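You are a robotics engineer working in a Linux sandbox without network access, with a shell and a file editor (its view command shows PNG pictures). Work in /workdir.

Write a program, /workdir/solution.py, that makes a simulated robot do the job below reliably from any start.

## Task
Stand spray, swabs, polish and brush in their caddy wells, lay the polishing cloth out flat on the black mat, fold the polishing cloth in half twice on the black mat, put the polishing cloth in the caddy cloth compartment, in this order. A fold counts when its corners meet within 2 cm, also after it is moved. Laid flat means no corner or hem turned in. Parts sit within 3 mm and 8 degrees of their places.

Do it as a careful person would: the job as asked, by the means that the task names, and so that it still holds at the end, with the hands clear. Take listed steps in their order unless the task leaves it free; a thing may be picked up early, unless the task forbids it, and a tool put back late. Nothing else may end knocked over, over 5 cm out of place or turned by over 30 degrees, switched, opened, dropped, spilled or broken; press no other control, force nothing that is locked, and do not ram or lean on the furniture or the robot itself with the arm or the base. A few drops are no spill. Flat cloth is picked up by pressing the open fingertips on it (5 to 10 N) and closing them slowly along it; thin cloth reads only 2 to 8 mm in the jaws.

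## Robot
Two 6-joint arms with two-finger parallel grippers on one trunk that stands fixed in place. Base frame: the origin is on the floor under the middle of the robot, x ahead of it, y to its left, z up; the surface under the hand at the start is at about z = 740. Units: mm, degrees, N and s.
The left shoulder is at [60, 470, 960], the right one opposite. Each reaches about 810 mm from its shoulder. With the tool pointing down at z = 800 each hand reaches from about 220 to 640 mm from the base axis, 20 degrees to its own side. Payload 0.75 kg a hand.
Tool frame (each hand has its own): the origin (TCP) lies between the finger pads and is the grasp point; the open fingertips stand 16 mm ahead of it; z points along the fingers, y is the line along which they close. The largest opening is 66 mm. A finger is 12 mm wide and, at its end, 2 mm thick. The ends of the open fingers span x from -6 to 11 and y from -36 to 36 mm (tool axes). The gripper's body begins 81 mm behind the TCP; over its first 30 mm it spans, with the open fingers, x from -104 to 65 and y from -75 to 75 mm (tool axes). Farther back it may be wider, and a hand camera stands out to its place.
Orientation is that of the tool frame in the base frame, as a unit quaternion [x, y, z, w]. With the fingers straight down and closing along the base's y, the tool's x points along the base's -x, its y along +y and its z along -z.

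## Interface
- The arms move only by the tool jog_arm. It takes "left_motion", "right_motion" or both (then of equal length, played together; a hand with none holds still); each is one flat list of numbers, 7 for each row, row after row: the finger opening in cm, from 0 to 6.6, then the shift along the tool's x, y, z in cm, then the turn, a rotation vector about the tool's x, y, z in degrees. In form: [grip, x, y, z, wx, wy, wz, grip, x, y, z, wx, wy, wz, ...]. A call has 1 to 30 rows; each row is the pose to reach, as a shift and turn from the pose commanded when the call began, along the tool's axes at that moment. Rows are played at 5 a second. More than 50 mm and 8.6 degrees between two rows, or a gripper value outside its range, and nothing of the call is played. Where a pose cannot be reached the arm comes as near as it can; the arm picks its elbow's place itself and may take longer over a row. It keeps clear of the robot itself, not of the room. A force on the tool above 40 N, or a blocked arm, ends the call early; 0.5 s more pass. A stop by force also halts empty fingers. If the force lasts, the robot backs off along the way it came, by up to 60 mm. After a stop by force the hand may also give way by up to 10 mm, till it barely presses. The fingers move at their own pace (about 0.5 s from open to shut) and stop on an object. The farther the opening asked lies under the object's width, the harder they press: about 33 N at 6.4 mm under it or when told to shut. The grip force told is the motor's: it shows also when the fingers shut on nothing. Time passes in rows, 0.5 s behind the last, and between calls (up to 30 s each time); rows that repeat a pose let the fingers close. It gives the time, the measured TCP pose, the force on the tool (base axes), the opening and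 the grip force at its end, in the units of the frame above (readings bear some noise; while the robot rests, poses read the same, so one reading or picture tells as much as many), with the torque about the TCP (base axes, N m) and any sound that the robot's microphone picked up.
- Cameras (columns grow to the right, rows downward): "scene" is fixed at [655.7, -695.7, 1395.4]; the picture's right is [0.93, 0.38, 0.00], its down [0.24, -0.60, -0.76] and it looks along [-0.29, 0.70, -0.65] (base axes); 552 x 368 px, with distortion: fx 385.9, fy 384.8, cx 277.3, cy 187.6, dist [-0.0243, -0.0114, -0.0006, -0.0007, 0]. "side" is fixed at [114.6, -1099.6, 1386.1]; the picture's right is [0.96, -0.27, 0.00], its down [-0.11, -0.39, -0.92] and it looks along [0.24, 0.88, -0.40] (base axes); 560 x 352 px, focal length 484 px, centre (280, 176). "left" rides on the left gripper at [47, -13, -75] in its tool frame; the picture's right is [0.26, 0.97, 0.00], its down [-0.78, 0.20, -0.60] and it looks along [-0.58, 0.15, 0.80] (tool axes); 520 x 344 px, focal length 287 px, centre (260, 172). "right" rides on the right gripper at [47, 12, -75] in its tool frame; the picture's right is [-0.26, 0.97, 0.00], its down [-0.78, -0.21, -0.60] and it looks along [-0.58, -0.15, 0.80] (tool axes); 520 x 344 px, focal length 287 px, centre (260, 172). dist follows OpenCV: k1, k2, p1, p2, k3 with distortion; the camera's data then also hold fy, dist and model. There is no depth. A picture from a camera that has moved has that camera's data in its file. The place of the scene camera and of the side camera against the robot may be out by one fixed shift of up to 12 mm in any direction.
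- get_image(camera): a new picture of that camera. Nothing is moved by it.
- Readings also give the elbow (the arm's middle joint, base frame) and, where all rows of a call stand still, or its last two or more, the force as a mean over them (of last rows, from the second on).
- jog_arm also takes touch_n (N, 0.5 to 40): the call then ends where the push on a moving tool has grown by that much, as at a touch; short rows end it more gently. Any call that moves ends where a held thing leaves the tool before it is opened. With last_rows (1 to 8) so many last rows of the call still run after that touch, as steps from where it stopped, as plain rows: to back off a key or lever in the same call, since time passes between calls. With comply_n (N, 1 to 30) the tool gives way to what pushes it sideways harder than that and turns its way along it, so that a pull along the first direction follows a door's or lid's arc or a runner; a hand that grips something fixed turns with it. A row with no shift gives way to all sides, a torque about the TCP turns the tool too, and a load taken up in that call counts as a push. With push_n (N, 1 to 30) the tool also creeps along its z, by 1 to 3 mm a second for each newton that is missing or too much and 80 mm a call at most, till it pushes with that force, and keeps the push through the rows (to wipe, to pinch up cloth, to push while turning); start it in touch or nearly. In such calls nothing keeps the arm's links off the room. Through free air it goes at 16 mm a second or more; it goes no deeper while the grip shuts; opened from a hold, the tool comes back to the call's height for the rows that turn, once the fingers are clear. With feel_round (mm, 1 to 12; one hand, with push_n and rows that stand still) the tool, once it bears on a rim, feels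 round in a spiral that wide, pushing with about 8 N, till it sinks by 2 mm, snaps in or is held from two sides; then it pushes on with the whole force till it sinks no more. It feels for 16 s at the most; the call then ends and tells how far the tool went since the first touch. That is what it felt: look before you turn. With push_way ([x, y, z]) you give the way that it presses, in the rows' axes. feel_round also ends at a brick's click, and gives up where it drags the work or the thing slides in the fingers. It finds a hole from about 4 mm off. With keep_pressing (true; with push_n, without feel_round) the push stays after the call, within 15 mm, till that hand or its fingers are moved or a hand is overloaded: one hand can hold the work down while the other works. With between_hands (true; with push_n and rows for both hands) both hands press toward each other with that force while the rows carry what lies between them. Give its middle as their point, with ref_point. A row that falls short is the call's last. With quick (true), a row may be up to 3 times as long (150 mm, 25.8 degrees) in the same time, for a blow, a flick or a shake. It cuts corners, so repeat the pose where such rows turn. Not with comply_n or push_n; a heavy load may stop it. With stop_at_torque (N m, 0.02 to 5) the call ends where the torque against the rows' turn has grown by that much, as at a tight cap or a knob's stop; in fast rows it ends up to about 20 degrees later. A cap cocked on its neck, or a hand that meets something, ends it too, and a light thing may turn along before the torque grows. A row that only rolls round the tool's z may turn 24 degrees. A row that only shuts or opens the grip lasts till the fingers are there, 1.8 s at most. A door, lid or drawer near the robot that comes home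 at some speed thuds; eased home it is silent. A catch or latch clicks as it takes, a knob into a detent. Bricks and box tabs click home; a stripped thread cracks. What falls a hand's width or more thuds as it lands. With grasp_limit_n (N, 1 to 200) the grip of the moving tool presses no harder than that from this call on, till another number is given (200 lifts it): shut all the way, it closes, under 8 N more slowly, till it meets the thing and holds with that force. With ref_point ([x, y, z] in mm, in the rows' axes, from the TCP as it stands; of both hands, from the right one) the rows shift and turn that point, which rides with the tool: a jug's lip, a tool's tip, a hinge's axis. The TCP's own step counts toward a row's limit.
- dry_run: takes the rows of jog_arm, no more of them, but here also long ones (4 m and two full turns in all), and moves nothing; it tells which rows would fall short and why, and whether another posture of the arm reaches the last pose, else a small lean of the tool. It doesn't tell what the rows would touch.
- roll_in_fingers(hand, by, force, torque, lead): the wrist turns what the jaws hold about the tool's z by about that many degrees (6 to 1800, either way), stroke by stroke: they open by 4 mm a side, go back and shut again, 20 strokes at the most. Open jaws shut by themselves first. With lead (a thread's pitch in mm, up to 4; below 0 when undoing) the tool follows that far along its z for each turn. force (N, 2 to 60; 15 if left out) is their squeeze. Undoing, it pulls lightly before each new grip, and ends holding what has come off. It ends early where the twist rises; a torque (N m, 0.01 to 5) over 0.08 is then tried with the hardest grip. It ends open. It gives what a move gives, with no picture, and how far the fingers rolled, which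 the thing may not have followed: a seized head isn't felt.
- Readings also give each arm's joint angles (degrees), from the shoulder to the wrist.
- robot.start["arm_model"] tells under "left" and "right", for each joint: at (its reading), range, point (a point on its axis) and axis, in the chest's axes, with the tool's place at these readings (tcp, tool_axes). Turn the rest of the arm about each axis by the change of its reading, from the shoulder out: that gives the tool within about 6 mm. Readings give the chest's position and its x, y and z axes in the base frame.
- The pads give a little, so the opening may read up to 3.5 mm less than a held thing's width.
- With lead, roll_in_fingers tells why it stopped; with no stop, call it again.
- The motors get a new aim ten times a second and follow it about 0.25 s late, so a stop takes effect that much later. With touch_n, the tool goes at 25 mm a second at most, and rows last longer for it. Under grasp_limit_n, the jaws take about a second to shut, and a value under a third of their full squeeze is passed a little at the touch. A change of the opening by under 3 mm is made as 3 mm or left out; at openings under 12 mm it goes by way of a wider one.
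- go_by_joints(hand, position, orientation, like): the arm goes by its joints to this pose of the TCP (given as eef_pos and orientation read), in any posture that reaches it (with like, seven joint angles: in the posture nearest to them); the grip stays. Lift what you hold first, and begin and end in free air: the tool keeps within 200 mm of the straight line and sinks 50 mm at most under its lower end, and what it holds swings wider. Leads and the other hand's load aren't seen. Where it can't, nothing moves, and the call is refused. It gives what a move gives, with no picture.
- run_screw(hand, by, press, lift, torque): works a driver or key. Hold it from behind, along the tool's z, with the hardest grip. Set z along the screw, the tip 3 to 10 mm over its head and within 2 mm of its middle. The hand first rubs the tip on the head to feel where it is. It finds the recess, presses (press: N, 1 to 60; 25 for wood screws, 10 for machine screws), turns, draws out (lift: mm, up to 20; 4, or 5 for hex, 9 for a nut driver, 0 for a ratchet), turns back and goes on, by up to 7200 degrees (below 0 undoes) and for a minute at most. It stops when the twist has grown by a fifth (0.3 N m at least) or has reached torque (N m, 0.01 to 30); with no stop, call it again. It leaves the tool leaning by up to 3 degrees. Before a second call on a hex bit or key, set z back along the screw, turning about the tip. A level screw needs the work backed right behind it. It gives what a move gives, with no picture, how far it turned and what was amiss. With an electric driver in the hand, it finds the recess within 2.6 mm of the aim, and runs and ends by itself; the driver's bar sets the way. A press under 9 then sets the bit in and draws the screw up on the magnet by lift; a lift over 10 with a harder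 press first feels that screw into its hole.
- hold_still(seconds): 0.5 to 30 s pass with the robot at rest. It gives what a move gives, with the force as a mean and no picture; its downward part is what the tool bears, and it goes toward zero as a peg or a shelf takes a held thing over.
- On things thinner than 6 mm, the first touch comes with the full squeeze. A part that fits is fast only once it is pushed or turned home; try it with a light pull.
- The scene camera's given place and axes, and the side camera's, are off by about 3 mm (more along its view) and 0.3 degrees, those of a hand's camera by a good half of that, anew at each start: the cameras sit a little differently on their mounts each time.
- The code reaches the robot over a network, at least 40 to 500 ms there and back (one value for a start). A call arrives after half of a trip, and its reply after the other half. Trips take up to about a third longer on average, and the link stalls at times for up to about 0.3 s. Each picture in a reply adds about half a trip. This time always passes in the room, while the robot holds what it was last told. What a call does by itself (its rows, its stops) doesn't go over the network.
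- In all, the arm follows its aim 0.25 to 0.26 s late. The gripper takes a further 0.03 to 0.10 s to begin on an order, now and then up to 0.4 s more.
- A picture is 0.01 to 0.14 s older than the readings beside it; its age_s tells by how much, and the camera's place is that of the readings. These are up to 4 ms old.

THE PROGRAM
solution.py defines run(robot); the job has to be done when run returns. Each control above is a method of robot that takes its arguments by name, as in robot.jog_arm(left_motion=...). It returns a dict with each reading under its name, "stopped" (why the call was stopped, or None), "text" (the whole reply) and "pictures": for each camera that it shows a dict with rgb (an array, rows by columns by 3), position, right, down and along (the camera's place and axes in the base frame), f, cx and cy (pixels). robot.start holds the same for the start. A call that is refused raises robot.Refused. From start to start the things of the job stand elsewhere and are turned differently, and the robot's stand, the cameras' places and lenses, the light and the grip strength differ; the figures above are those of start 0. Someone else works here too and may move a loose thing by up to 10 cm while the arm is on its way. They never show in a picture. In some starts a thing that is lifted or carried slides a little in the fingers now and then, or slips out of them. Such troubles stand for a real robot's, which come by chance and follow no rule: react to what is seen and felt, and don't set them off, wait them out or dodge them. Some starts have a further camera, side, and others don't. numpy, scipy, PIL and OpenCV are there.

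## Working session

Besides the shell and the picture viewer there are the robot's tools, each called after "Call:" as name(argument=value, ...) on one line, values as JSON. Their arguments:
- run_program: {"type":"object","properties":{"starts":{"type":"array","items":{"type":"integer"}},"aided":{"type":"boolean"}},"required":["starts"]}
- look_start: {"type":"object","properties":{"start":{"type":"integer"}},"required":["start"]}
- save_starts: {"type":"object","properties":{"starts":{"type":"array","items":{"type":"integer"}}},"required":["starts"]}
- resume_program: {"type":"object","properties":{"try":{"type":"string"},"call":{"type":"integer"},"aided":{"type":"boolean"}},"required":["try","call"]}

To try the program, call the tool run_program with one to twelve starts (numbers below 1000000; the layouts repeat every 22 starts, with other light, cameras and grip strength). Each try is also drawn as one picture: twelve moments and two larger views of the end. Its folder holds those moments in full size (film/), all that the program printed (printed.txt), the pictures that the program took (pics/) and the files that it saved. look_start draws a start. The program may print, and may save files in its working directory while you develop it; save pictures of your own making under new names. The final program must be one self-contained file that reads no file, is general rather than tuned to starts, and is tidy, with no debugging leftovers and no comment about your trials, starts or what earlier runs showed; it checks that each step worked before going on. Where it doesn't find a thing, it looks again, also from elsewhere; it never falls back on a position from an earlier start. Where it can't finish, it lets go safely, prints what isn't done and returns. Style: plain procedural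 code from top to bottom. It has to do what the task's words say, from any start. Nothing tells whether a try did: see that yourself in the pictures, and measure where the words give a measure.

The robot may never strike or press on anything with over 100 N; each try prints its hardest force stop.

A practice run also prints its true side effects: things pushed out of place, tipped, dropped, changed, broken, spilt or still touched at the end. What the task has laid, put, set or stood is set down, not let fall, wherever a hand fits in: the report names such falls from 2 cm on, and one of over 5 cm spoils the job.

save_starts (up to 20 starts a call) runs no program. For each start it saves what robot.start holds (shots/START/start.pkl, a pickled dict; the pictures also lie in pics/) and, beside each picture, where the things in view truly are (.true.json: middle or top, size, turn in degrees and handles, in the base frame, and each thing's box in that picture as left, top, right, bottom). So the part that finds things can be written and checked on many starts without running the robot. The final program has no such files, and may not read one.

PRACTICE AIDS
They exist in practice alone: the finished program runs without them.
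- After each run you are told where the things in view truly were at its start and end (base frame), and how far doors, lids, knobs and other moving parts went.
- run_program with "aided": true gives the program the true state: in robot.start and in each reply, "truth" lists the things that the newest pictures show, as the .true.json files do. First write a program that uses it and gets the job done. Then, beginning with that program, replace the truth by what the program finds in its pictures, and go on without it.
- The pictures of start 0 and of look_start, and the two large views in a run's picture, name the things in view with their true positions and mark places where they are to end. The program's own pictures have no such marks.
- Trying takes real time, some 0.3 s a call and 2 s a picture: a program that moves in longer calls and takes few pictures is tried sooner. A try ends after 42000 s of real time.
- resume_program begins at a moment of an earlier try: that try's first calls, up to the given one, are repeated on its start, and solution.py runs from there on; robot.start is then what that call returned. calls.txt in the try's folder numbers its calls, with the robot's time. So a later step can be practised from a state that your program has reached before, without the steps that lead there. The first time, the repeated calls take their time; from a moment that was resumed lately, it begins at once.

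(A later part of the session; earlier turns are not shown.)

```bash
cd /workdir; X='hold' python dev/sum.py runs/038_* | cut -c1-330
```

```text
== 038_start88 {count=5,hop=24,square=8} real 2045 
 86 - s0.30 200x252 S179,201,204,93 d27,9,136,74 h54 o0.31 D153,139,93,232,223,123 top49 | shut [2.0];
 123 pull s0.60 287x294 S299,61,263,292 d22,5,7,32 h27 o0.61 D274,204,99,295,299,268 top40 | shut [1.7,1.7]; hold 0 1.41 295 ['c3:2','c2:0'];
 172 spread s0.90 281x297 S243,292,271,291 d13,9,4,7 h9 o0.90 D271,241,292,293,390,386 top22 |
 211 draw s0.98 302x300 S281,289,290,295 d13,3,3,1 h3 o0.98 D288,282,290,295,412,405 top11 |
 252 iron s0.97 305x299 S283,292,294,292 d7,2,1,1 h4 o0.96 D293,283,294,290,399,421 top9 | shut [2.0,1.7];
 296 fold1 s0.51 153x304 S143,300,146,297 d1,2,6,3 h3 o0.51 D5,12,295,297,292,299 top11 (7,146,2)(-1,-149,9)(-10,-147,1)(4,150,1) | LOSTr; TRY walk [3.0,3.3,3.0,3.3,3.3,4.3] D3,12,244,247,245,247 top35; TRY see [-6.3 4.1] [ 0.8 -1.8]; shut [3.3,4.3] D3,11,241,243,240,243 top47;
 435 fold2 s0.26 155x156 S147,153,143,147 d5,4,8,2 h1 o0.26 D13,12,17,5,17,8 top16 (-6,7,1)(1,1,16)(4,-7,6)(1,-2,8) |
== 038_start89 {count=6,hop=24,square=30} real 1926 
 90 - s0.35 192x285 S139,261,220,116 d63,15,37,4 h46 o0.35 D176,160,99,219,257,133 top40 | shut [2.6];
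 128 pull s0.69 297x293 S281,108,261,289 d8,51,7,23 h12 o0.67 D278,209,131,294,307,313 top45 | shut [2.6,2.6]; hold 0 1.34 295 ['c3:6','c2:6'];
 178 spread s0.96 297x299 S267,288,285,295 d9,9,3,9 h6 o0.95 D284,267,288,297,408,395 top14 |
 217 draw s0.98 304x300 S286,282,292,293 d10,5,3,5 h5 o0.98 D290,289,281,295,415,402 top11 |
 258 iron s0.98 304x301 S290,293,295,292 d4,4,1,1 h5 o0.98 D295,291,295,292,409,421 top7 | shut [2.4,2.4];
 302 fold1 s0.50 153x302 S143,296,148,297 d2,7,4,3 h4 o0.51 D3,4,295,297,295,297 top11 (5,147,2)(-2,-148,4)(-6,-149,1)(3,149,1) | TRY walk [3.8,3.6,3.4,2.9,3.1,3.1,4.3] D1,4,245,247,247,246 top34; TRY see [-4.2 2.8] [-0.3 -1.2]; shut [3.1,4.3] D1,4,245,247,247,245 top37;
 438 fold2 s0.26 156x153 S150,147,151,145 d4,3,5,3 h1 o0.26 D7,6,7,3,8,7 top14 (-4,2,2)(-1,1,9)(4,0,5)(2,-2,3) |
== 038_start90 {count=4,hop=24,square=8} real 2037 
 36 - s0.34 199x269 S155,225,215,122 d67,3,42,657 h49 o0.34 D171,172,91,244,261,138 top44 | shut [2.0];
 74 pull s0.61 263x294 S180,175,247,293 d12,6,7,30 h25 o0.60 D225,209,90,294,277,263 top41 | LOSTr; shut [2.2,2.0]; hold 0 0.86 295 ['c3:1','c2:3'];
 134 spread s0.97 297x303 S277,290,285,298 d10,5,4,5 h5 o0.97 D283,276,290,297,414,396 top12 |
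 172 draw s1.00 302x303 S290,289,293,296 d8,3,2,4 h3 o0.98 D290,289,288,296,417,405 top8 |
 213 iron s0.96 295x312 S287,294,291,291 d2,2,0,2 h5 o0.94 D288,285,293,290,398,420 top7 | shut [4.8,2.0]; OOR;
 256 fold1 s0.50 153x305 S140,299,146,294 d0,7,5,1 h6 o0.51 D5,3,295,297,293,299 top12 (4,146,3)(-2,-149,3)(-4,-147,1)(2,151,1) | TRY walk [3.0,3.0,3.0,2.8,3.5] D15,17,244,273,260,257 top27; TRY see [-4.  1.3] [-1.4 -0.7]; shut [3.5,3.5] D14,17,246,272,261,258 top30;
 374 fold2 s0.28 167x156 S142,145,164,144 d6,12,9,4 h2 o0.27 D18,16,8,6,18,18 top26 (-9,3,1)(-5,6,8)(8,-2,4)(6,-7,1) |
== 038_start91 {count=5,hop=24,square=30} real 2180 <run_path>.Unfinished: the cloth was not found
 92 - s0.38 196x274 S155,271,189,136 d24,10,21,5 h44 o0.38 D160,177,85,249,263,140 top45 | shut [2.6];
 131 pull s0.52 246x275 S127,196,226,286 d34,7,17,18 h23 o0.51 D185,183,83,290,254,224 top41 | shut [1.8,2.3]; hold 0 1.03 295 ['c3:4','c2:5'];
 180 spread s0.96 296x303 S279,290,275,296 d11,5,4,3 h2 o0.95 D274,277,290,297,415,389 top12 |
 209 draw s0.99 304x302 S289,281,293,295 d10,4,2,4 h5 o0.96 D291,288,282,296,415,403 top10 |
 240 iron s0.99 307x300 S290,295,294,294 d5,2,1,1 h3 o0.97 D292,288,296,294,407,421 top7 | shut [1.6,1.7];
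 285 fold1 s0.51 151x304 S143,298,146,301 d1,4,4,2 h3 o0.51 D3,5,296,296,294,298 top12 (4,147,2)(0,-149,2)(-5,-147,1)(1,149,1) | TRY walk [3.2,3.0,4.4,3.4,3.2,4.9] D21,3,253,262,250,265 top49; TRY see None [ 0.4 -1. ]; shut [0.0,4.8] D21,3,253,262,250,265 top49;
== 038_start93 {count=6,hop=24,square=8} real 4301 <run_path>.Unfinished: the cloth is not folded and stowed
 137 - s0.33 197x276 S142,275,207,126 d62,1,59,275 h45 o0.36 D184,181,92,248,271,147 top43 | shut [2.1,1.8]; hold 1 0.02 271 ['c2:6','c0:22'];
 187 turn s0.42 220x304 S141,298,244,150 d16,2,2,53 h50 o0.43 D235,240,232,275,303,35 top33 | LOSTl; shut [2.2,1.9]; hold 0 0.13 280 ['c3:2','c2:7'];
 239 turn s0.38 190x344 S73,228,215,336 d4,5,1,28 h39 o0.40 D190,228,212,260,322,37 top25 | shut [2.2,1.6]; hold 0 0.06 280 ['c0:4',''];
 290 turn s0.31 107x353 S38,332,85,316 d21,10,38,2 h20 o0.33 D100,218,124,239,335,25 top28 | shut [2.5,3.1]; hold 0 0.05 280 ['','c2:22'];
 341 turn s0.30 158x302 S31,312,156,241 d1,1,61,5 h40 o0.31 D88,177,128,240,305,77 top33 | shut [3.9,3.6]; hold 0 0.06 192 ['c3:22',''];
 392 turn s0.40 188x255 S105,176,183,248 d19,46,21,13 h22 o0.39 D169,71,195,248,264,187 top38 | shut [2.4,4.2]; hold 0 0.04 214 ['c0:12',''];
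 438 turn s0.82 259x298 S206,290,239,294 d21,13,19,7 h5 o0.81 D202,190,255,284,315,350 top23 | shut [2.5,1.8]; hold 0 0.16 280 ['c3:19','c2:22'];
 488 turn s0.79 252x298 S224,293,211,272 d31,2,29,5 h9 o0.78 D191,161,259,272,341,293 top24 | shut [2.4,2.9]; OOR; hold 0 0.03 280 ['c0:4','c1:22'];
 539 turn s0.68 210x325 S195,291,208,295 d10,3,1,1 h7 o0.67 D144,172,260,287,342,287 top21 | shut [8.2,8.1]; hold 0 0.81 295 ['c3:22','c2:18'];
 589 spread s0.77 249x304 S211,294,200,298 d3,29,8,13 h5 o0.77 D175,188,266,289,368,291 top22 | shut [3.8,4.2]; hold 0 0.05 280 ['','c2:20'];
 639 turn s0.62 220x303 S172,299,163,298 d32,2,2,5 h11 o0.62 D153,168,265,287,354,280 top29 | shut [6.1,3.1]; hold 0 0.20 280 ['c0:4','c1:16'];
 690 turn s0.77 240x319 S216,290,225,295 d13,5,0,12 h11 o0.77 D186,215,260,293,362,319 top22 | shut [2.5,2.2]; hold 0 0.66 295 ['c3:5','c2:6'];
== 038_start95 {count=4,hop=24,square=30} real 1817 
 131 - s0.32 186x267 S143,264,194,138 d16,4,3,6 h42 o0.34 D168,172,97,245,264,128 top56 | shut [3.2];
 169 pull s0.61 259x293 S175,181,255,290 d7,4,22,26 h23 o0.60 D227,202,109,293,292,261 top40 | shut [2.5,2.5]; hold 0 1.11 295 ['c3:4','c2:4'];
 219 spread s0.96 293x302 S276,285,282,297 d8,5,4,3 h4 o0.94 D281,275,286,298,412,394 top15 |
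 258 draw s0.99 303x301 S289,283,289,295 d8,4,4,4 h6 o0.97 D291,289,284,296,416,403 top9 |
 299 iron s0.97 308x299 S291,294,291,291 d3,1,3,0 h4 o0.96 D293,289,295,294,406,422 top7 | shut [2.3,2.1];
 343 fold1 s0.50 152x305 S142,300,140,296 d0,6,7,3 h4 o0.51 D5,5,296,298,295,300 top12 (4,147,1)(0,-150,3)(-4,-148,1)(0,151,1) | TRY walk [3.2,5.5,3.0,2.9,3.6] D17,13,246,271,256,261 top28; TRY see [-0.3 -2.3] [-0.2 -1.1]; shut [3.4,3.6] D17,13,244,269,254,259 top37;
 462 fold2 s0.27 165x154 S147,137,162,141 d5,9,8,5 h3 o0.26 D21,14,10,5,22,15 top20 (-12,4,2)(-3,4,8)(9,-2,4)(7,-5,1) |
== 038_start97 {count=5,hop=18,square=8} real 1834 
 86 - s0.39 191x299 S135,296,193,139 d12,25,39,2 h50 o0.40 D159,197,99,255,290,112 top43 | shut [3.1];
 125 pull s0.66 291x294 S314,73,253,292 d10,58,10,23 h16 o0.64 D271,194,106,295,297,262 top47 | shut [2.4,2.8]; hold 0 1.21 295 ['c3:5','c2:10'];
 185 spread s0.98 298x301 S280,293,282,295 d7,5,4,8 h3 o0.98 D284,278,292,295,415,397 top11 |
 223 draw s0.99 303x301 S289,290,290,294 d7,4,4,6 h3 o0.98 D289,287,288,295,416,403 top8 |
 264 iron s0.99 308x301 S296,297,292,295 d3,1,1,3 h4 o0.99 D294,291,297,293,409,422 top7 | shut [2.4,2.1]; OOR;
 309 fold1 s0.50 152x303 S142,299,144,298 d0,5,6,2 h4 o0.51 D2,9,297,297,296,298 top13 (2,148,1)(2,-149,8)(-4,-148,1)(0,149,1) | TRY walk [2.1,3.1,3.5,2.8,3.1,3.1] D14,16,249,272,261,260 top31; TRY see [-5.5 3. ] [-1.3 -0.3]; shut [3.5,3.1] D14,16,245,266,256,255 top38;
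 445 fold2 s0.27 166x158 S141,138,163,143 d4,9,16,4 h4 o0.27 D22,18,17,8,27,18 top26 (-11,10,3)(-5,0,15)(9,-7,7)(7,-3,1) |
== 038_start99 {count=6,hop=18,square=30} real 1880 
 36 - s0.36 197x292 S133,260,219,127 d14,19,26,16 h41 o0.37 D174,180,97,242,277,141 top44 | shut [4.3];
 75 pull s0.64 280x291 S155,216,250,291 d16,0,37,18 h26 o0.64 D235,202,106,293,287,269 top39 | LOSTl; shut [2.5,2.2]; hold 0 1.01 295 ['c3:3','c2:5'];
 125 spread s0.97 299x300 S280,286,284,298 d8,5,4,5 h3 o0.96 D283,276,287,296,413,394 top11 |
 164 draw s0.99 303x301 S291,285,291,296 d8,2,3,4 h4 o0.98 D290,290,283,296,416,403 top10 |
 205 iron s0.99 299x306 S293,295,296,293 d2,2,1,1 h4 o0.98 D295,291,294,293,410,420 top7 | shut [2.5,2.5];
 249 fold1 s0.51 153x304 S144,299,146,299 d1,4,4,3 h3 o0.51 D4,4,295,296,293,299 top10 (3,146,3)(0,-149,3)(-4,-147,1)(1,150,2) | TRY walk [4.0,3.7,3.4,8.1,7.4,7.8,4.3] D14,4,204,220,206,218 top39; TRY see [-4.6 2.4] [-0.7 -1.3]; shut [3.4,4.3] D14,5,208,220,208,220 top39;
 391 fold2 s0.28 164x167 S144,164,140,145 d4,4,26,3 h6 o0.28 D18,5,18,32,16,35 top16 (0,-5,1)(-9,10,6)(-7,9,1)(15,-15,1) |
== 038_start101 {count=4,hop=18,square=8} real 3270 <run_path>.Unfinished: the cloth is not folded and stowed
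 91 - s0.35 190x271 S142,266,188,135 d26,10,18,2 h50 o0.36 D156,177,89,247,265,131 top45 | shut [2.6];
 129 pull s0.67 291x293 S192,185,249,291 d7,18,12,30 h28 o0.66 D267,230,98,293,300,300 top45 | shut [2.2,2.2]; hold 0 1.44 295 ['c3:2','c2:4'];
 178 spread s0.96 296x300 S273,289,282,295 d8,8,4,9 h3 o0.96 D282,273,290,297,411,396 top12 |
 217 draw s0.99 302x302 S288,288,289,294 d8,4,4,6 h5 o0.98 D291,288,288,294,416,404 top7 |
 258 iron s0.98 297x307 S290,293,294,293 d3,4,2,1 h4 o0.97 D293,289,296,293,406,421 top6 |
 301 iron s1.00 300x301 S291,296,295,298 d3,4,1,1 h4 o1.00 D295,292,296,299,417,418 top6 | shut [2.2,1.9];
 345 fold1 s0.51 151x305 S142,298,146,300 d1,4,4,2 h2 o0.51 D1,6,295,298,298,296 top13 (4,148,2)(-1,-147,5)(-5,-150,1)(2,149,1) | TRY walk [5.9,3.3,3.3,3.3,6.7] D2,11,262,271,271,262 top26; shut [65.9,6.7] D2,11,262,271,271,262 top26;
 429 miss s0.50 158x299 S144,290,149,281 d0,9,7,3 h11 o0.49 D2,10,289,297,297,289 top14 | shut [4.4,3.3]; hold 0 9 279 ['',''];
 480 turn s0.41 133x292 S119,287,113,277 d4,7,13,3 h10 o0.40 D8,46,270,278,279,270 top34 | shut [3.0,3.0]; hold 0 0.64 295 ['c3:2','c2:3'];
 530 spread s0.52 196x303 S119,282,128,293 d7,32,11,15 h19 o0.51 D17,216,238,290,300,241 top34 | LOSTr; LOSTl; shut [3.7,2.6]; hold 0 0.06 280 ['c3:17','c2:4'];
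 583 turn s0.39 150x307 S110,293,90,270 d4,4,8,81 h22 o0.40 D25,170,188,281,293,165 top40 | shut [2.6,2.2]; hold 0 0.15 295 ['',''];
 633 spread s0.45 147x301 S107,289,144,292 d25,4,2,5 h14 o0.45 D41,133,177,289,291,187 top29 | shut [3.0,2.6]; hold 1 0.33 295 ['c2:7','c3:7'];
== 038_start103 {count=5,hop=18,square=30} real 1765 
 90 - s0.32 191x275 S130,274,196,127 d14,13,11,45 h40 o0.33 D169,164,103,235,266,136 top52 | shut [2.5];
 128 pull s0.42 225x269 S61,234,200,285 d30,3,11,13 h48 o0.42 D162,155,104,290,255,202 top46 | shut [2.2,2.5]; hold 0 1.04 295 ['c3:3','c2:4'];
 178 spread s0.95 294x298 S279,287,269,294 d7,10,3,13 h4 o0.94 D267,278,288,294,411,385 top12 |
 217 draw s0.97 302x300 S290,273,290,296 d9,4,1,9 h7 o0.96 D288,289,275,296,413,398 top14 |
 247 iron s0.98 299x307 S290,295,293,293 d2,2,2,1 h4 o0.97 D293,288,296,293,405,421 top6 | shut [2.2,1.8];
 292 fold1 s0.51 152x305 S143,299,146,298 d1,6,3,1 h3 o0.51 D5,6,296,297,294,300 top11 (4,147,3)(0,-150,4)(-5,-147,1)(0,150,1) | TRY walk [3.2,3.2,2.9,2.9,2.9,3.6] D15,19,242,271,258,256 top36; TRY see [-7.3 4.5] [-0.3 -1.4]; shut [2.9,3.6] D14,19,244,269,259,255 top38;
 420 fold2 s0.27 169x156 S142,143,166,144 d5,7,12,3 h3 o0.27 D19,23,7,8,23,21 top23 (-10,5,2)(-8,7,9)(12,-5,6)(6,-7,1) |
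== 038_start105 {count=6,hop=18,square=8} real 1999 
 91 - s0.37 205x281 S144,278,202,144 d14,13,24,6 h53 o0.38 D165,171,98,258,269,147 top44 | shut [2.9];
 129 pull s0.59 262x286 S147,202,243,290 d25,7,16,18 h22 o0.59 D204,200,99,293,271,256 top36 | shut [2.9,2.9]; hold 0 1.13 295 ['c3:3','c2:6'];
 179 spread s0.97 297x305 S282,291,272,295 d12,7,4,10 h3 o0.96 D270,280,292,297,416,389 top19 |
 217 draw s0.99 302x301 S290,282,293,295 d10,4,3,5 h4 o0.97 D289,289,282,296,415,403 top11 |
 258 iron s0.98 298x309 S289,295,293,294 d4,1,2,0 h3 o0.97 D292,288,295,293,406,420 top8 | shut [2.6,2.6]; OOR;
 301 fold1 s0.49 152x305 S141,299,141,294 d2,8,7,2 h7 o0.50 D8,6,297,297,293,300 top13 (4,147,1)(2,-150,4)(-2,-147,1)(-3,151,2) | TRY walk [3.2,3.5,3.5,3.2,3.8,3.2,4.2] D5,5,272,274,272,274 top26; TRY see [-4. 2.] [-1.6 0.1]; shut [3.8,4.2] D3,5,272,273,272,274 top27;
 435 fold2 s0.27 158x154 S147,144,155,146 d5,7,6,3 h1 o0.26 D9,8,10,5,14,8 top16 (-7,4,2)(0,1,9)(6,-3,4)(1,-2,1) |
== 038_start109 {count=4,hop=18,square=30} real 3909 <run_path>.Unfinished: the cloth is not folded and stowed
 90 - s0.30 167x272 S123,240,58,244 d47,8,116,2 h38 o0.32 D118,179,88,206,255,56 top43 | shut [1.7];
 128 pull s0.54 258x271 S128,206,227,284 d14,10,17,26 h22 o0.54 D190,165,86,288,251,199 top47 | shut [1.7,2.0]; hold 0 1.17 295 ['c3:4','c2:10'];
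 187 spread s0.89 298x300 S282,291,258,292 d0,0,1,11 h125 o0.96 D268,281,293,292,414,388 top12 |
 225 draw s0.91 303x301 S286,287,284,293 d2,8,9,9 h144 o0.97 D284,287,290,293,416,401 top8 | shut [2.0,2.0]; hold 0 9 283 ['c3:15','c2:9'];
 276 turn s0.87 273x300 S254,295,256,296 d4,5,8,4 h50 o0.89 D237,236,294,290,383,369 top14 | shut [2.4,2.0]; hold 7 0.05 345 ['c3:23','c1:11'];
 326 turn s0.46 282x246 S265,44,318,235 d5,30,1,32 h28 o0.45 D201,155,262,204,110,319 top38 | LOSTr; shut [2.0,3.1]; hold 0 0.22 280 ['c0:8','c1:12'];
 378 turn s0.83 270x301 S220,287,254,297 d7,8,13,6 h36 o0.81 D232,196,288,297,378,346 top24 | shut [2.0,2.0]; hold 0 0.96 295 ['c3:6','c2:10'];
 428 spread s0.95 294x302 S278,286,285,296 d6,3,4,5 h42 o0.95 D278,271,293,296,410,396 top14 |
 467 draw s0.92 300x302 S292,292,293,296 d2,1,6,6 h135 o0.97 D286,287,289,297,414,406 top10 | shut [2.0,2.0]; hold 0 9 293 ['c3:9','c2:8'];
 518 turn s0.75 246x300 S199,295,218,296 d1,19,26,0 h47 o0.74 D179,160,296,280,337,331 top24 | LOSTr; shut [3.4,2.4]; hold 0 0.09 280 ['c0:14','c1:21'];
 571 turn s0.63 201x302 S168,295,194,299 d4,4,3,7 h38 o0.64 D154,135,280,294,328,314 top23 | LOSTl; shut [2.7,2.0]; hold 0 1.01 295 ['',''];
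 623 spread s0.73 233x300 S202,295,214,299 d13,2,7,6 h41 o0.74 D173,171,288,280,342,323 top25 | LOSTl; shut [3.7,2.4]; hold 2 0.03 280 ['',''];
```

```bash
cd /workdir; for d in runs/038_start{88,89,90,91,95,97,99,101,103,105} runs/037_*; do echo "== $d $(grep -o "variant.*" $d/dbg.txt | head -1)"; grep -E "\] (air|step) " $d/dbg.txt | sed -E 's/^\[[0-9]+ t[0-9]+\] //; s/,[0-9]+,[0-9]+ top/ t/; s/ +/ /g; s/air //; s/step //' | tr '\n' ' ' | cut -c1-420; echo; done; cat dev/near.py
```

```text
== runs/038_start88 variant {'count': 5, 'hop': 24, 'square': 8}
[ 1. 1. -0.2]  3.30 D4,11,281,282 t26 [-0.6 -0.4 -0.2]  3.00 D4,12,269,272 t35 [-0.4 -0.1 -0.9]  3.30 D3,12,258,259 t36 [ 0.5 -0.1 -1.7]  3.30 D4,12,246,249 t37 [ 1.3 -0.5 -0.4]  4.30 D3,12,244,247 t35 

== runs/038_start89 variant {'count': 6, 'hop': 24, 'square': 30}
[0.4 0. 0.7]  3.60 D2,3,281,283 t26 [ 0.5 -1.4 -0.5]  3.40 D3,4,274,278 t32 [1. 0.5 0.7]  2.90 D2,4,265,267 t36 [-0.6 0.8 1. ]  3.10 D2,4,252,255 t37 [-0.2 -0. 0.4]  3.10 D2,4,219,221 t38 [-0.6 -0.2 -0.6]  4.30 D1,4,245,247 t34 

== runs/038_start90 variant {'count': 4, 'hop': 24, 'square': 8}
[ 0.5 0.1 -0.2]  3.00 D6,4,284,289 t33 [-0.3 -0.4 -0.7]  3.00 D22,4,265,285 t34 [0.5 0.5 0. ]  2.80 D20,14,245,274 t31 [-2.2 -1.9 -0.5]  3.50 D15,17,244,273 t27 

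== runs/038_start91 variant {'count': 5, 'hop': 24, 'square': 30}
[ 1. -1.1 -0. ]  3.00 D3,2,291,294 t22 [ 0.4 -0.2 1.4]  4.40 D3,3,289,290 t39 [ 0. -0.6 -0.3]  3.40 D9,2,275,282 t42 [ 0.1 -0.3 -0.2]  3.20 D17,3,255,262 t43 [-0.7 -0.7 0. ]  4.90 D21,3,253,262 t49 

== runs/038_start95 variant {'count': 4, 'hop': 24, 'square': 30}
[-0.2 -0.5 0. ]  5.50 D6,4,288,292 t22 [ 1.8 -0. -0.1]  3.00 D17,6,271,287 t31 [-0.3 -0.1 1.2]  2.90 D17,5,262,278 t28 [-0. -0.5 -0.2]  3.60 D17,13,246,271 t28 

== runs/038_start97 variant {'count': 5, 'hop': 18, 'square': 8}
[-0.8 -1.9 -2.2]  3.10 D3,8,285,288 t22 [ 0.4 -0.1 1.3]  3.50 D2,8,284,288 t28 [ 0.3 -1.2 2.3]  2.80 D3,8,276,281 t34 [0.7 0.7 0.5]  3.10 D11,17,250,271 t35 [ 0.2 -0.6 -1.5]  3.10 D14,16,249,272 t31 

== runs/038_start99 variant {'count': 6, 'hop': 18, 'square': 30}
[ 0.5 -0.1 -0.4]  3.70 D4,4,284,286 t26 [ 1.4 -0.2 0.2]  3.40 D5,4,275,280 t39 [-0.2 -2. -1.6]  8.10 D7,4,258,266 t38 [ 0.2 -1.9 -0.6]  7.40 D16,4,254,269 t35 [-0. -0.4 -1.1]  7.80 D17,4,225,241 t35 [ 0.2 -0.1 0.7]  4.30 D14,4,204,220 t39 

== runs/038_start101 variant {'count': 4, 'hop': 18, 'square': 8}
[-0.7 0.3 -0.6]  3.30 D2,5,291,293 t17 [0.5 0.2 0.3]  3.30 D2,5,283,286 t25 [ 0.6 0.4 -1.2]  3.30 D2,3,275,277 t26 [ 0.8 -0.1 0.9]  6.70 D2,11,262,271 t26 

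== runs/038_start103 variant {'count': 5, 'hop': 18, 'square': 30}
[ 0.7 -1.7 -0.1]  3.20 D6,5,287,291 t22 [ 0. -0.6 0.5]  2.90 D11,5,268,280 t38 [0.6 0.1 0.3]  2.90 D17,11,259,283 t37 [ 0.2 -0.9 -0.6]  2.90 D17,19,248,277 t37 [-0.2 -0.4 -0.4]  3.60 D15,19,242,271 t36 

== runs/038_start105 variant {'count': 6, 'hop': 18, 'square': 8}
[1.2 0.4 0.6]  3.50 D7,6,291,293 t19 [0.3 1.1 0.3]  3.50 D7,6,288,290 t24 [ 0.7 0.4 -0.4]  3.20 D6,5,282,285 t27 [0.9 0.2 1. ]  3.80 D5,5,276,279 t29 [ 0.8 0.1 -0.3]  3.20 D5,4,272,274 t28 [-1. -0.1 -0.9]  4.20 D5,5,272,274 t26 

== runs/037_start319 variant {'first': 60.0, 'count': 6, 'open': 44.0, 'h': 7, 'square': 8}
[0. 0.4 1.6]  6.10 D4,5,290,295 t20 [1.1 0.6 0.6]  3.20 D3,6,277,281 t28 [-0.5 0. -2.5]  2.90 D7,6,250,259 t46 [-0.4 -0.3 -2.7]  2.90 D11,4,244,254 t38 [0.9 0.3 0.1]  7.50 D11,5,271,283 t37 [-0.4 0.6 -0.5]  7.50 D13,5,263,276 t36 

== runs/037_start341 variant {'first': 60.0, 'count': 4, 'open': 44.0, 'h': 7, 'square': 8}
[0.1 0.6 0.1]  3.10 D5,4,289,290 t35 [ 0.9 -0.7 -0.4]  3.50 D5,4,274,280 t36 [ 0.7 0.1 -0. ]  3.20 D5,4,265,270 t41 [-0. -2. -2.8]  3.20 D5,9,246,256 t42 

== runs/037_start363 variant {'first': 60.0, 'count': 3, 'open': 44.0, 'h': 7, 'square': 8}
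[-0.7 -0.3 -0.3]  2.90 D6,3,289,291 t28 [ 0.4 -0.4 0.1]  3.10 D7,3,283,287 t29 [0. 1.1 0.1]  3.10 D7,6,262,270 t40 

== runs/037_start385 variant {'first': 36.0, 'count': 5, 'open': 36.0, 'h': 7, 'square': 8}
[1.4 2. 2. ]  0.00 D3,4,296,298 t21 [2.7 2.3 1.9]  2.20 D3,3,295,298 t16 [1.8 1.2 0.2]  5.50 D2,4,292,295 t26 [0.4 0.4 0.2]  4.80 D1,6,290,295 t25 [-0.6 0.2 0.7]  3.80 D1,7,287,291 t26 

== runs/037_start407 variant {'first': 60.0, 'count': 6, 'open': 44.0, 'h': 5, 'square': 8}
[ 0.1 -0.6 -0.1]  7.90 D5,5,291,295 t18 [ 0.5 -0.8 -0.9]  3.50 D5,5,279,282 t28 [-0.5 0.8 0.5]  4.10 D4,4,275,278 t31 [ 0.5 -0. -0.9]  3.10 D5,4,239,244 t47 [0. 0.2 0.1]  3.30 D3,5,254,258 t40 [1. 1.3 0.3]  3.20 D2,5,221,223 t37 

== runs/037_start429 variant {'first': 60.0, 'count': 4, 'open': 44.0, 'h': 5, 'square': 8}
[ 1. 0.1 -1.3]  3.00 D5,4,290,292 t28 [ 0.1 -1. 0.6]  3.40 D5,4,282,286 t31 [0.7 0.7 0. ]  3.00 D4,5,259,265 t31 [-0.4 -0.2 -0.7]  3.00 D3,4,249,252 t30 

== runs/037_start451 variant {'first': 60.0, 'count': 3, 'open': 44.0, 'h': 5, 'square': 8}
[-0.9 -0.4 -0. ]  6.80 D2,5,293,296 t32 [ 0.7 -0. -0.2]  7.10 D2,5,291,295 t36 [ 1.7 -0.1 -1. ]  8.20 D2,5,289,291 t40 

== runs/037_start473 variant {'first': 36.0, 'count': 5, 'open': 36.0, 'h': 5, 'square': 8}
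[2.3 1.2 1.4]  2.10 D12,26,296,297 t20 [-0.4 0.1 0.6]  2.50 D12,26,295,297 t21 [ 0.8 0.3 -1.8]  8.80 D12,26,294,296 t20 [2.2 0. 0.1]  2.70 D12,26,291,293 t20 [ 0.9 0.6 -1. ]  2.70 D13,25,286,291 t22 

== runs/037_start495 variant {'first': 60.0, 'count': 6, 'open': 44.0, 'h': 6, 'square': 30}
[ 1.8 -0.8 0.5]  2.80 D5,4,290,292 t28 [2.4 3.3 3.9]  3.60 D6,4,283,287 t31 [ 0.2 -1. -0.6]  3.00 D5,4,274,277 t35 [ 0.5 0.9 -0.2]  3.00 D5,4,260,262 t35 [ 0.2 -0.2 0.4]  3.20 D4,4,252,255 t34 [ 0.9 -0. 0.4]  4.00 D2,4,248,250 t34 

== runs/037_start517 variant {'first': 60.0, 'count': 4, 'open': 44.0, 'h': 6, 'square': 30}
[2.3 0.3 0.8]  3.40 D5,4,287,292 t24 [ 1.4 -0.4 -0.2]  3.30 D4,3,270,273 t35 [1.8 1.4 0.3]  3.80 D3,3,258,260 t39 [-0.7 -0. -0.3]  4.30 D2,4,273,275 t35 

== runs/037_start539 variant {'first': 60.0, 'count': 3, 'open': 44.0, 'h': 6, 'square': 30}
[-0.5 0.5 0.6]  3.70 D4,4,288,291 t26 [ 0.5 -0.5 0.4]  3.20 D3,5,268,272 t37 [-0.1 0.2 0.2]  3.00 D1,6,249,252 t38 

== runs/037_start561 variant {'first': 36.0, 'count': 5, 'open': 36.0, 'h': 6, 'square': 30}
[2.2 2.6 0.5]  0.00 D7,5,296,299 t24 [ 0.8 0.3 -0.2]  2.90 D7,4,295,298 t22 [ 0.9 -0.5 -0. ]  2.90 D6,4,295,297 t24 [-0.1 0.7 0.6]  3.20 D6,4,295,297 t24 [ 0.5 0.4 -1.1]  2.90 D5,5,295,295 t23 

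"""near.py out cols crop scale cam rundir:marker ... : picture of that camera taken last before each marker line"""
import sys,re,cv2,numpy as np
sys.path.insert(0,'/workdir/dev'); from replay import *
out,cols,crop,scale,cam=sys.argv[1:6]; x0,y0,x1,y1=map(int,crop.split(',')); tiles=[]
for a in sys.argv[6:]:
    d,marker=a.split(':'); _,log,_=load(d)
    for m in list(re.finditer(r"\[(\d+) t\d+\] (%s)(.*)"%marker,open(d+"/dbg.txt").read()))[:int(__import__("os").environ.get("N",99))]:
        f=[r['pictures'][cam]['file'] for _,_,r in log[:int(m[1])] if cam in r['pictures']][-1]
        im=cv2.imread(f).astype(np.float32)[y0:y1,x0:x1]; b,g,r=np.moveaxis(im,-1,0); k=((b-r)>25)&(b>90); L=cv2.GaussianBlur(im.mean(2),(0,0),0.8)
        if k.sum()>100: e=np.clip(175+(L-np.median(L[k]))*2.5,30,255); im=np.where(k[...,None],np.stack([e,e*0.9,e*0.7],-1),im)
        im=cv2.resize(im.astype(np.uint8),None,fx=float(scale),fy=float(scale),interpolation=cv2.INTER_CUBIC if float(scale)>1 else cv2.INTER_AREA)
        cv2.putText(im,d.split('start')[-1]+' '+(m[2]+m[3])[:24],(4,14),0,0.45,(0,255,255),1); tiles.append(im)
cols=int(cols); tiles+=[tiles[0]*0]*(-len(tiles)%cols)
cv2.imwrite(out,np.vstack([np.hstack(tiles[i:i+cols]) for i in range(0,len(tiles),cols)]))
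```

```bash
cd /workdir; tail -32 runs/038_start91/dbg.txt | cut -c1-260
```

```text
[285 t473] SEE fold1 s0.51 151x304 S143,298,146,301 d1,4,4,2 h3 o0.51 D3,5,296,296,294,298 top12 (4,147,2)(0,-149,2)(-5,-147,1)(1,149,1) | -22.91 [-90.3 -13. ] ([[533, 56, 742], [414, -216, 742], [410, -212, 741], [531, 59, 741]], 0.51, 752.0)
[285 t473] CHECKPOINT 5
[287 t477] sight_shift right 679 450 450
[287 t477] shifts {'right': array([ 0.4, -1. ])}
[296 t489] pressed {'right': (array([ 2.8,  3. , -2.8]), '')}
[312 t514] air [ 1.  -1.1 -0. ] 
[315 t520] step 3.00  D3,2,291,294,292,293 top22
[325 t535] air [ 0.4 -0.2  1.4] 
[328 t544] step 4.40  D3,3,289,290,289,290 top39
[339 t560] air [ 0.  -0.6 -0.3] 
[342 t567] step 3.40  D9,2,275,282,275,282 top42
[354 t584] air [ 0.1 -0.3 -0.2] 
[357 t590] step 3.20  D17,3,255,262,251,266 top43
[367 t605] air [-0.7 -0.7  0. ] 
[370 t610] step 4.90  D21,3,253,262,250,265 top49
[371 t610] TRY walk [3.2, 3.0, 4.4, 3.4, 3.2, 4.9] D21,3,253,262,250,265 top49
[373 t615] sight_shift left 219 123 0
[373 t615] TRY see None [ 0.4 -1. ]
[385 t629] left [ 0.7 -0.9  0.1] 
[387 t632] shut [0.0, 4.8] D21,3,253,262,250,265 top49
Traceback (most recent call last):
  File "solution.py", line 1862, in run
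    try: _run(_Proxy(robot))
         ~~~~^^^^^^^^^^^^^^^
  File "solution.py", line 1823, in run
    fold_and_stow_cloth()
    ~~~~~~~~~~~~~~~~~~~^^
  File "solution.py", line 1739, in fold_and_stow_cloth
    raise Unfinished("the cloth was not found")
<run_path>.Unfinished: the cloth was not found

real 2180
```

```bash
cd /workdir; python dev/near.py view/a.png 5 60,0,460,300 0.8 right runs/038_start88:air runs/038_start91:air runs/038_start97:air runs/038_start103:air; python dev/near.py view/b.png 5 60,0,460,300 0.8 right runs/038_start88:step runs/038_start91:step runs/038_start97:step runs/038_start103:step
```

```text
(no output)
```

View /workdir/view/a.png

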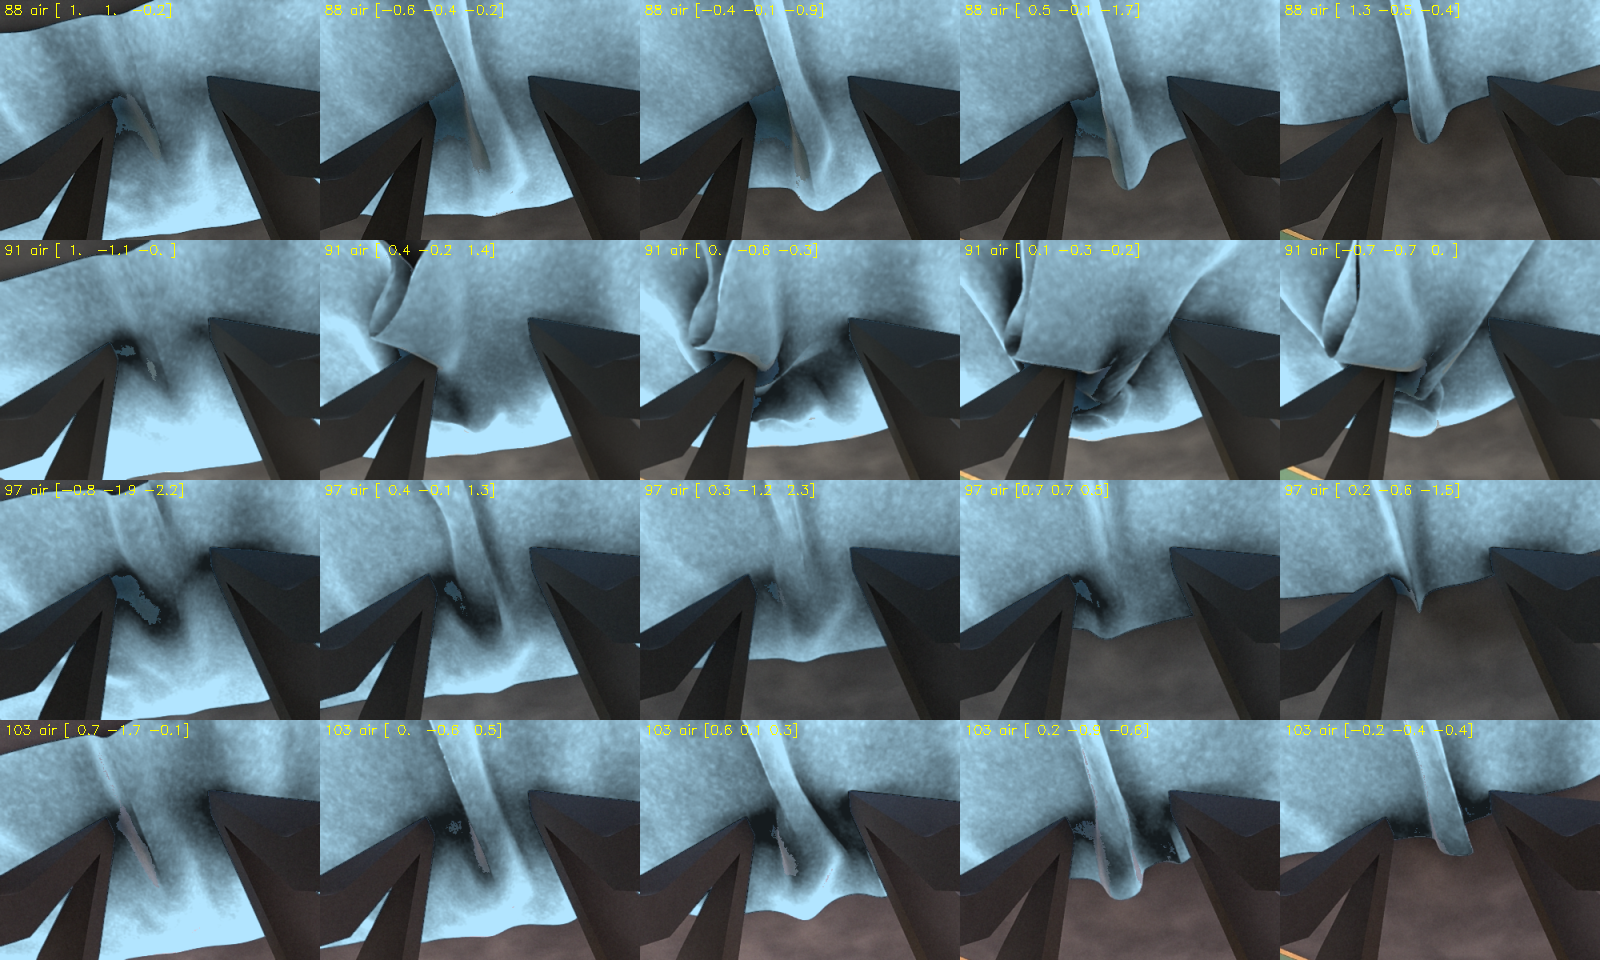

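View /workdir/runs/038_start91/film.png

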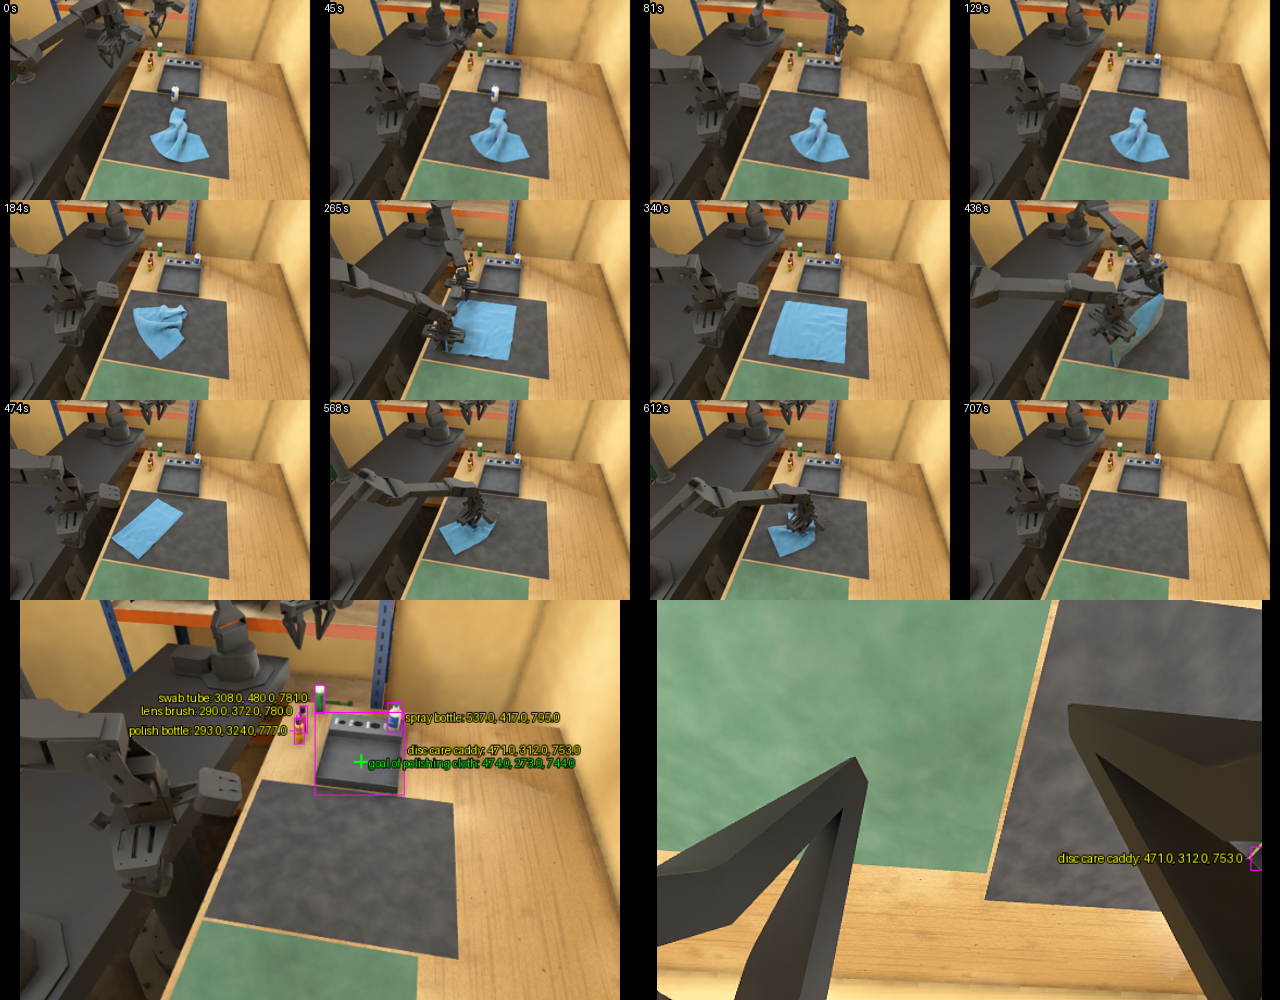

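```bash
cd /workdir; N=4 python dev/near.py view/a.png 4 60,0,460,300 0.8 right runs/037_start341:air runs/037_start407:air runs/037_start429:air runs/037_start319:air
```

```text
(no output)
```

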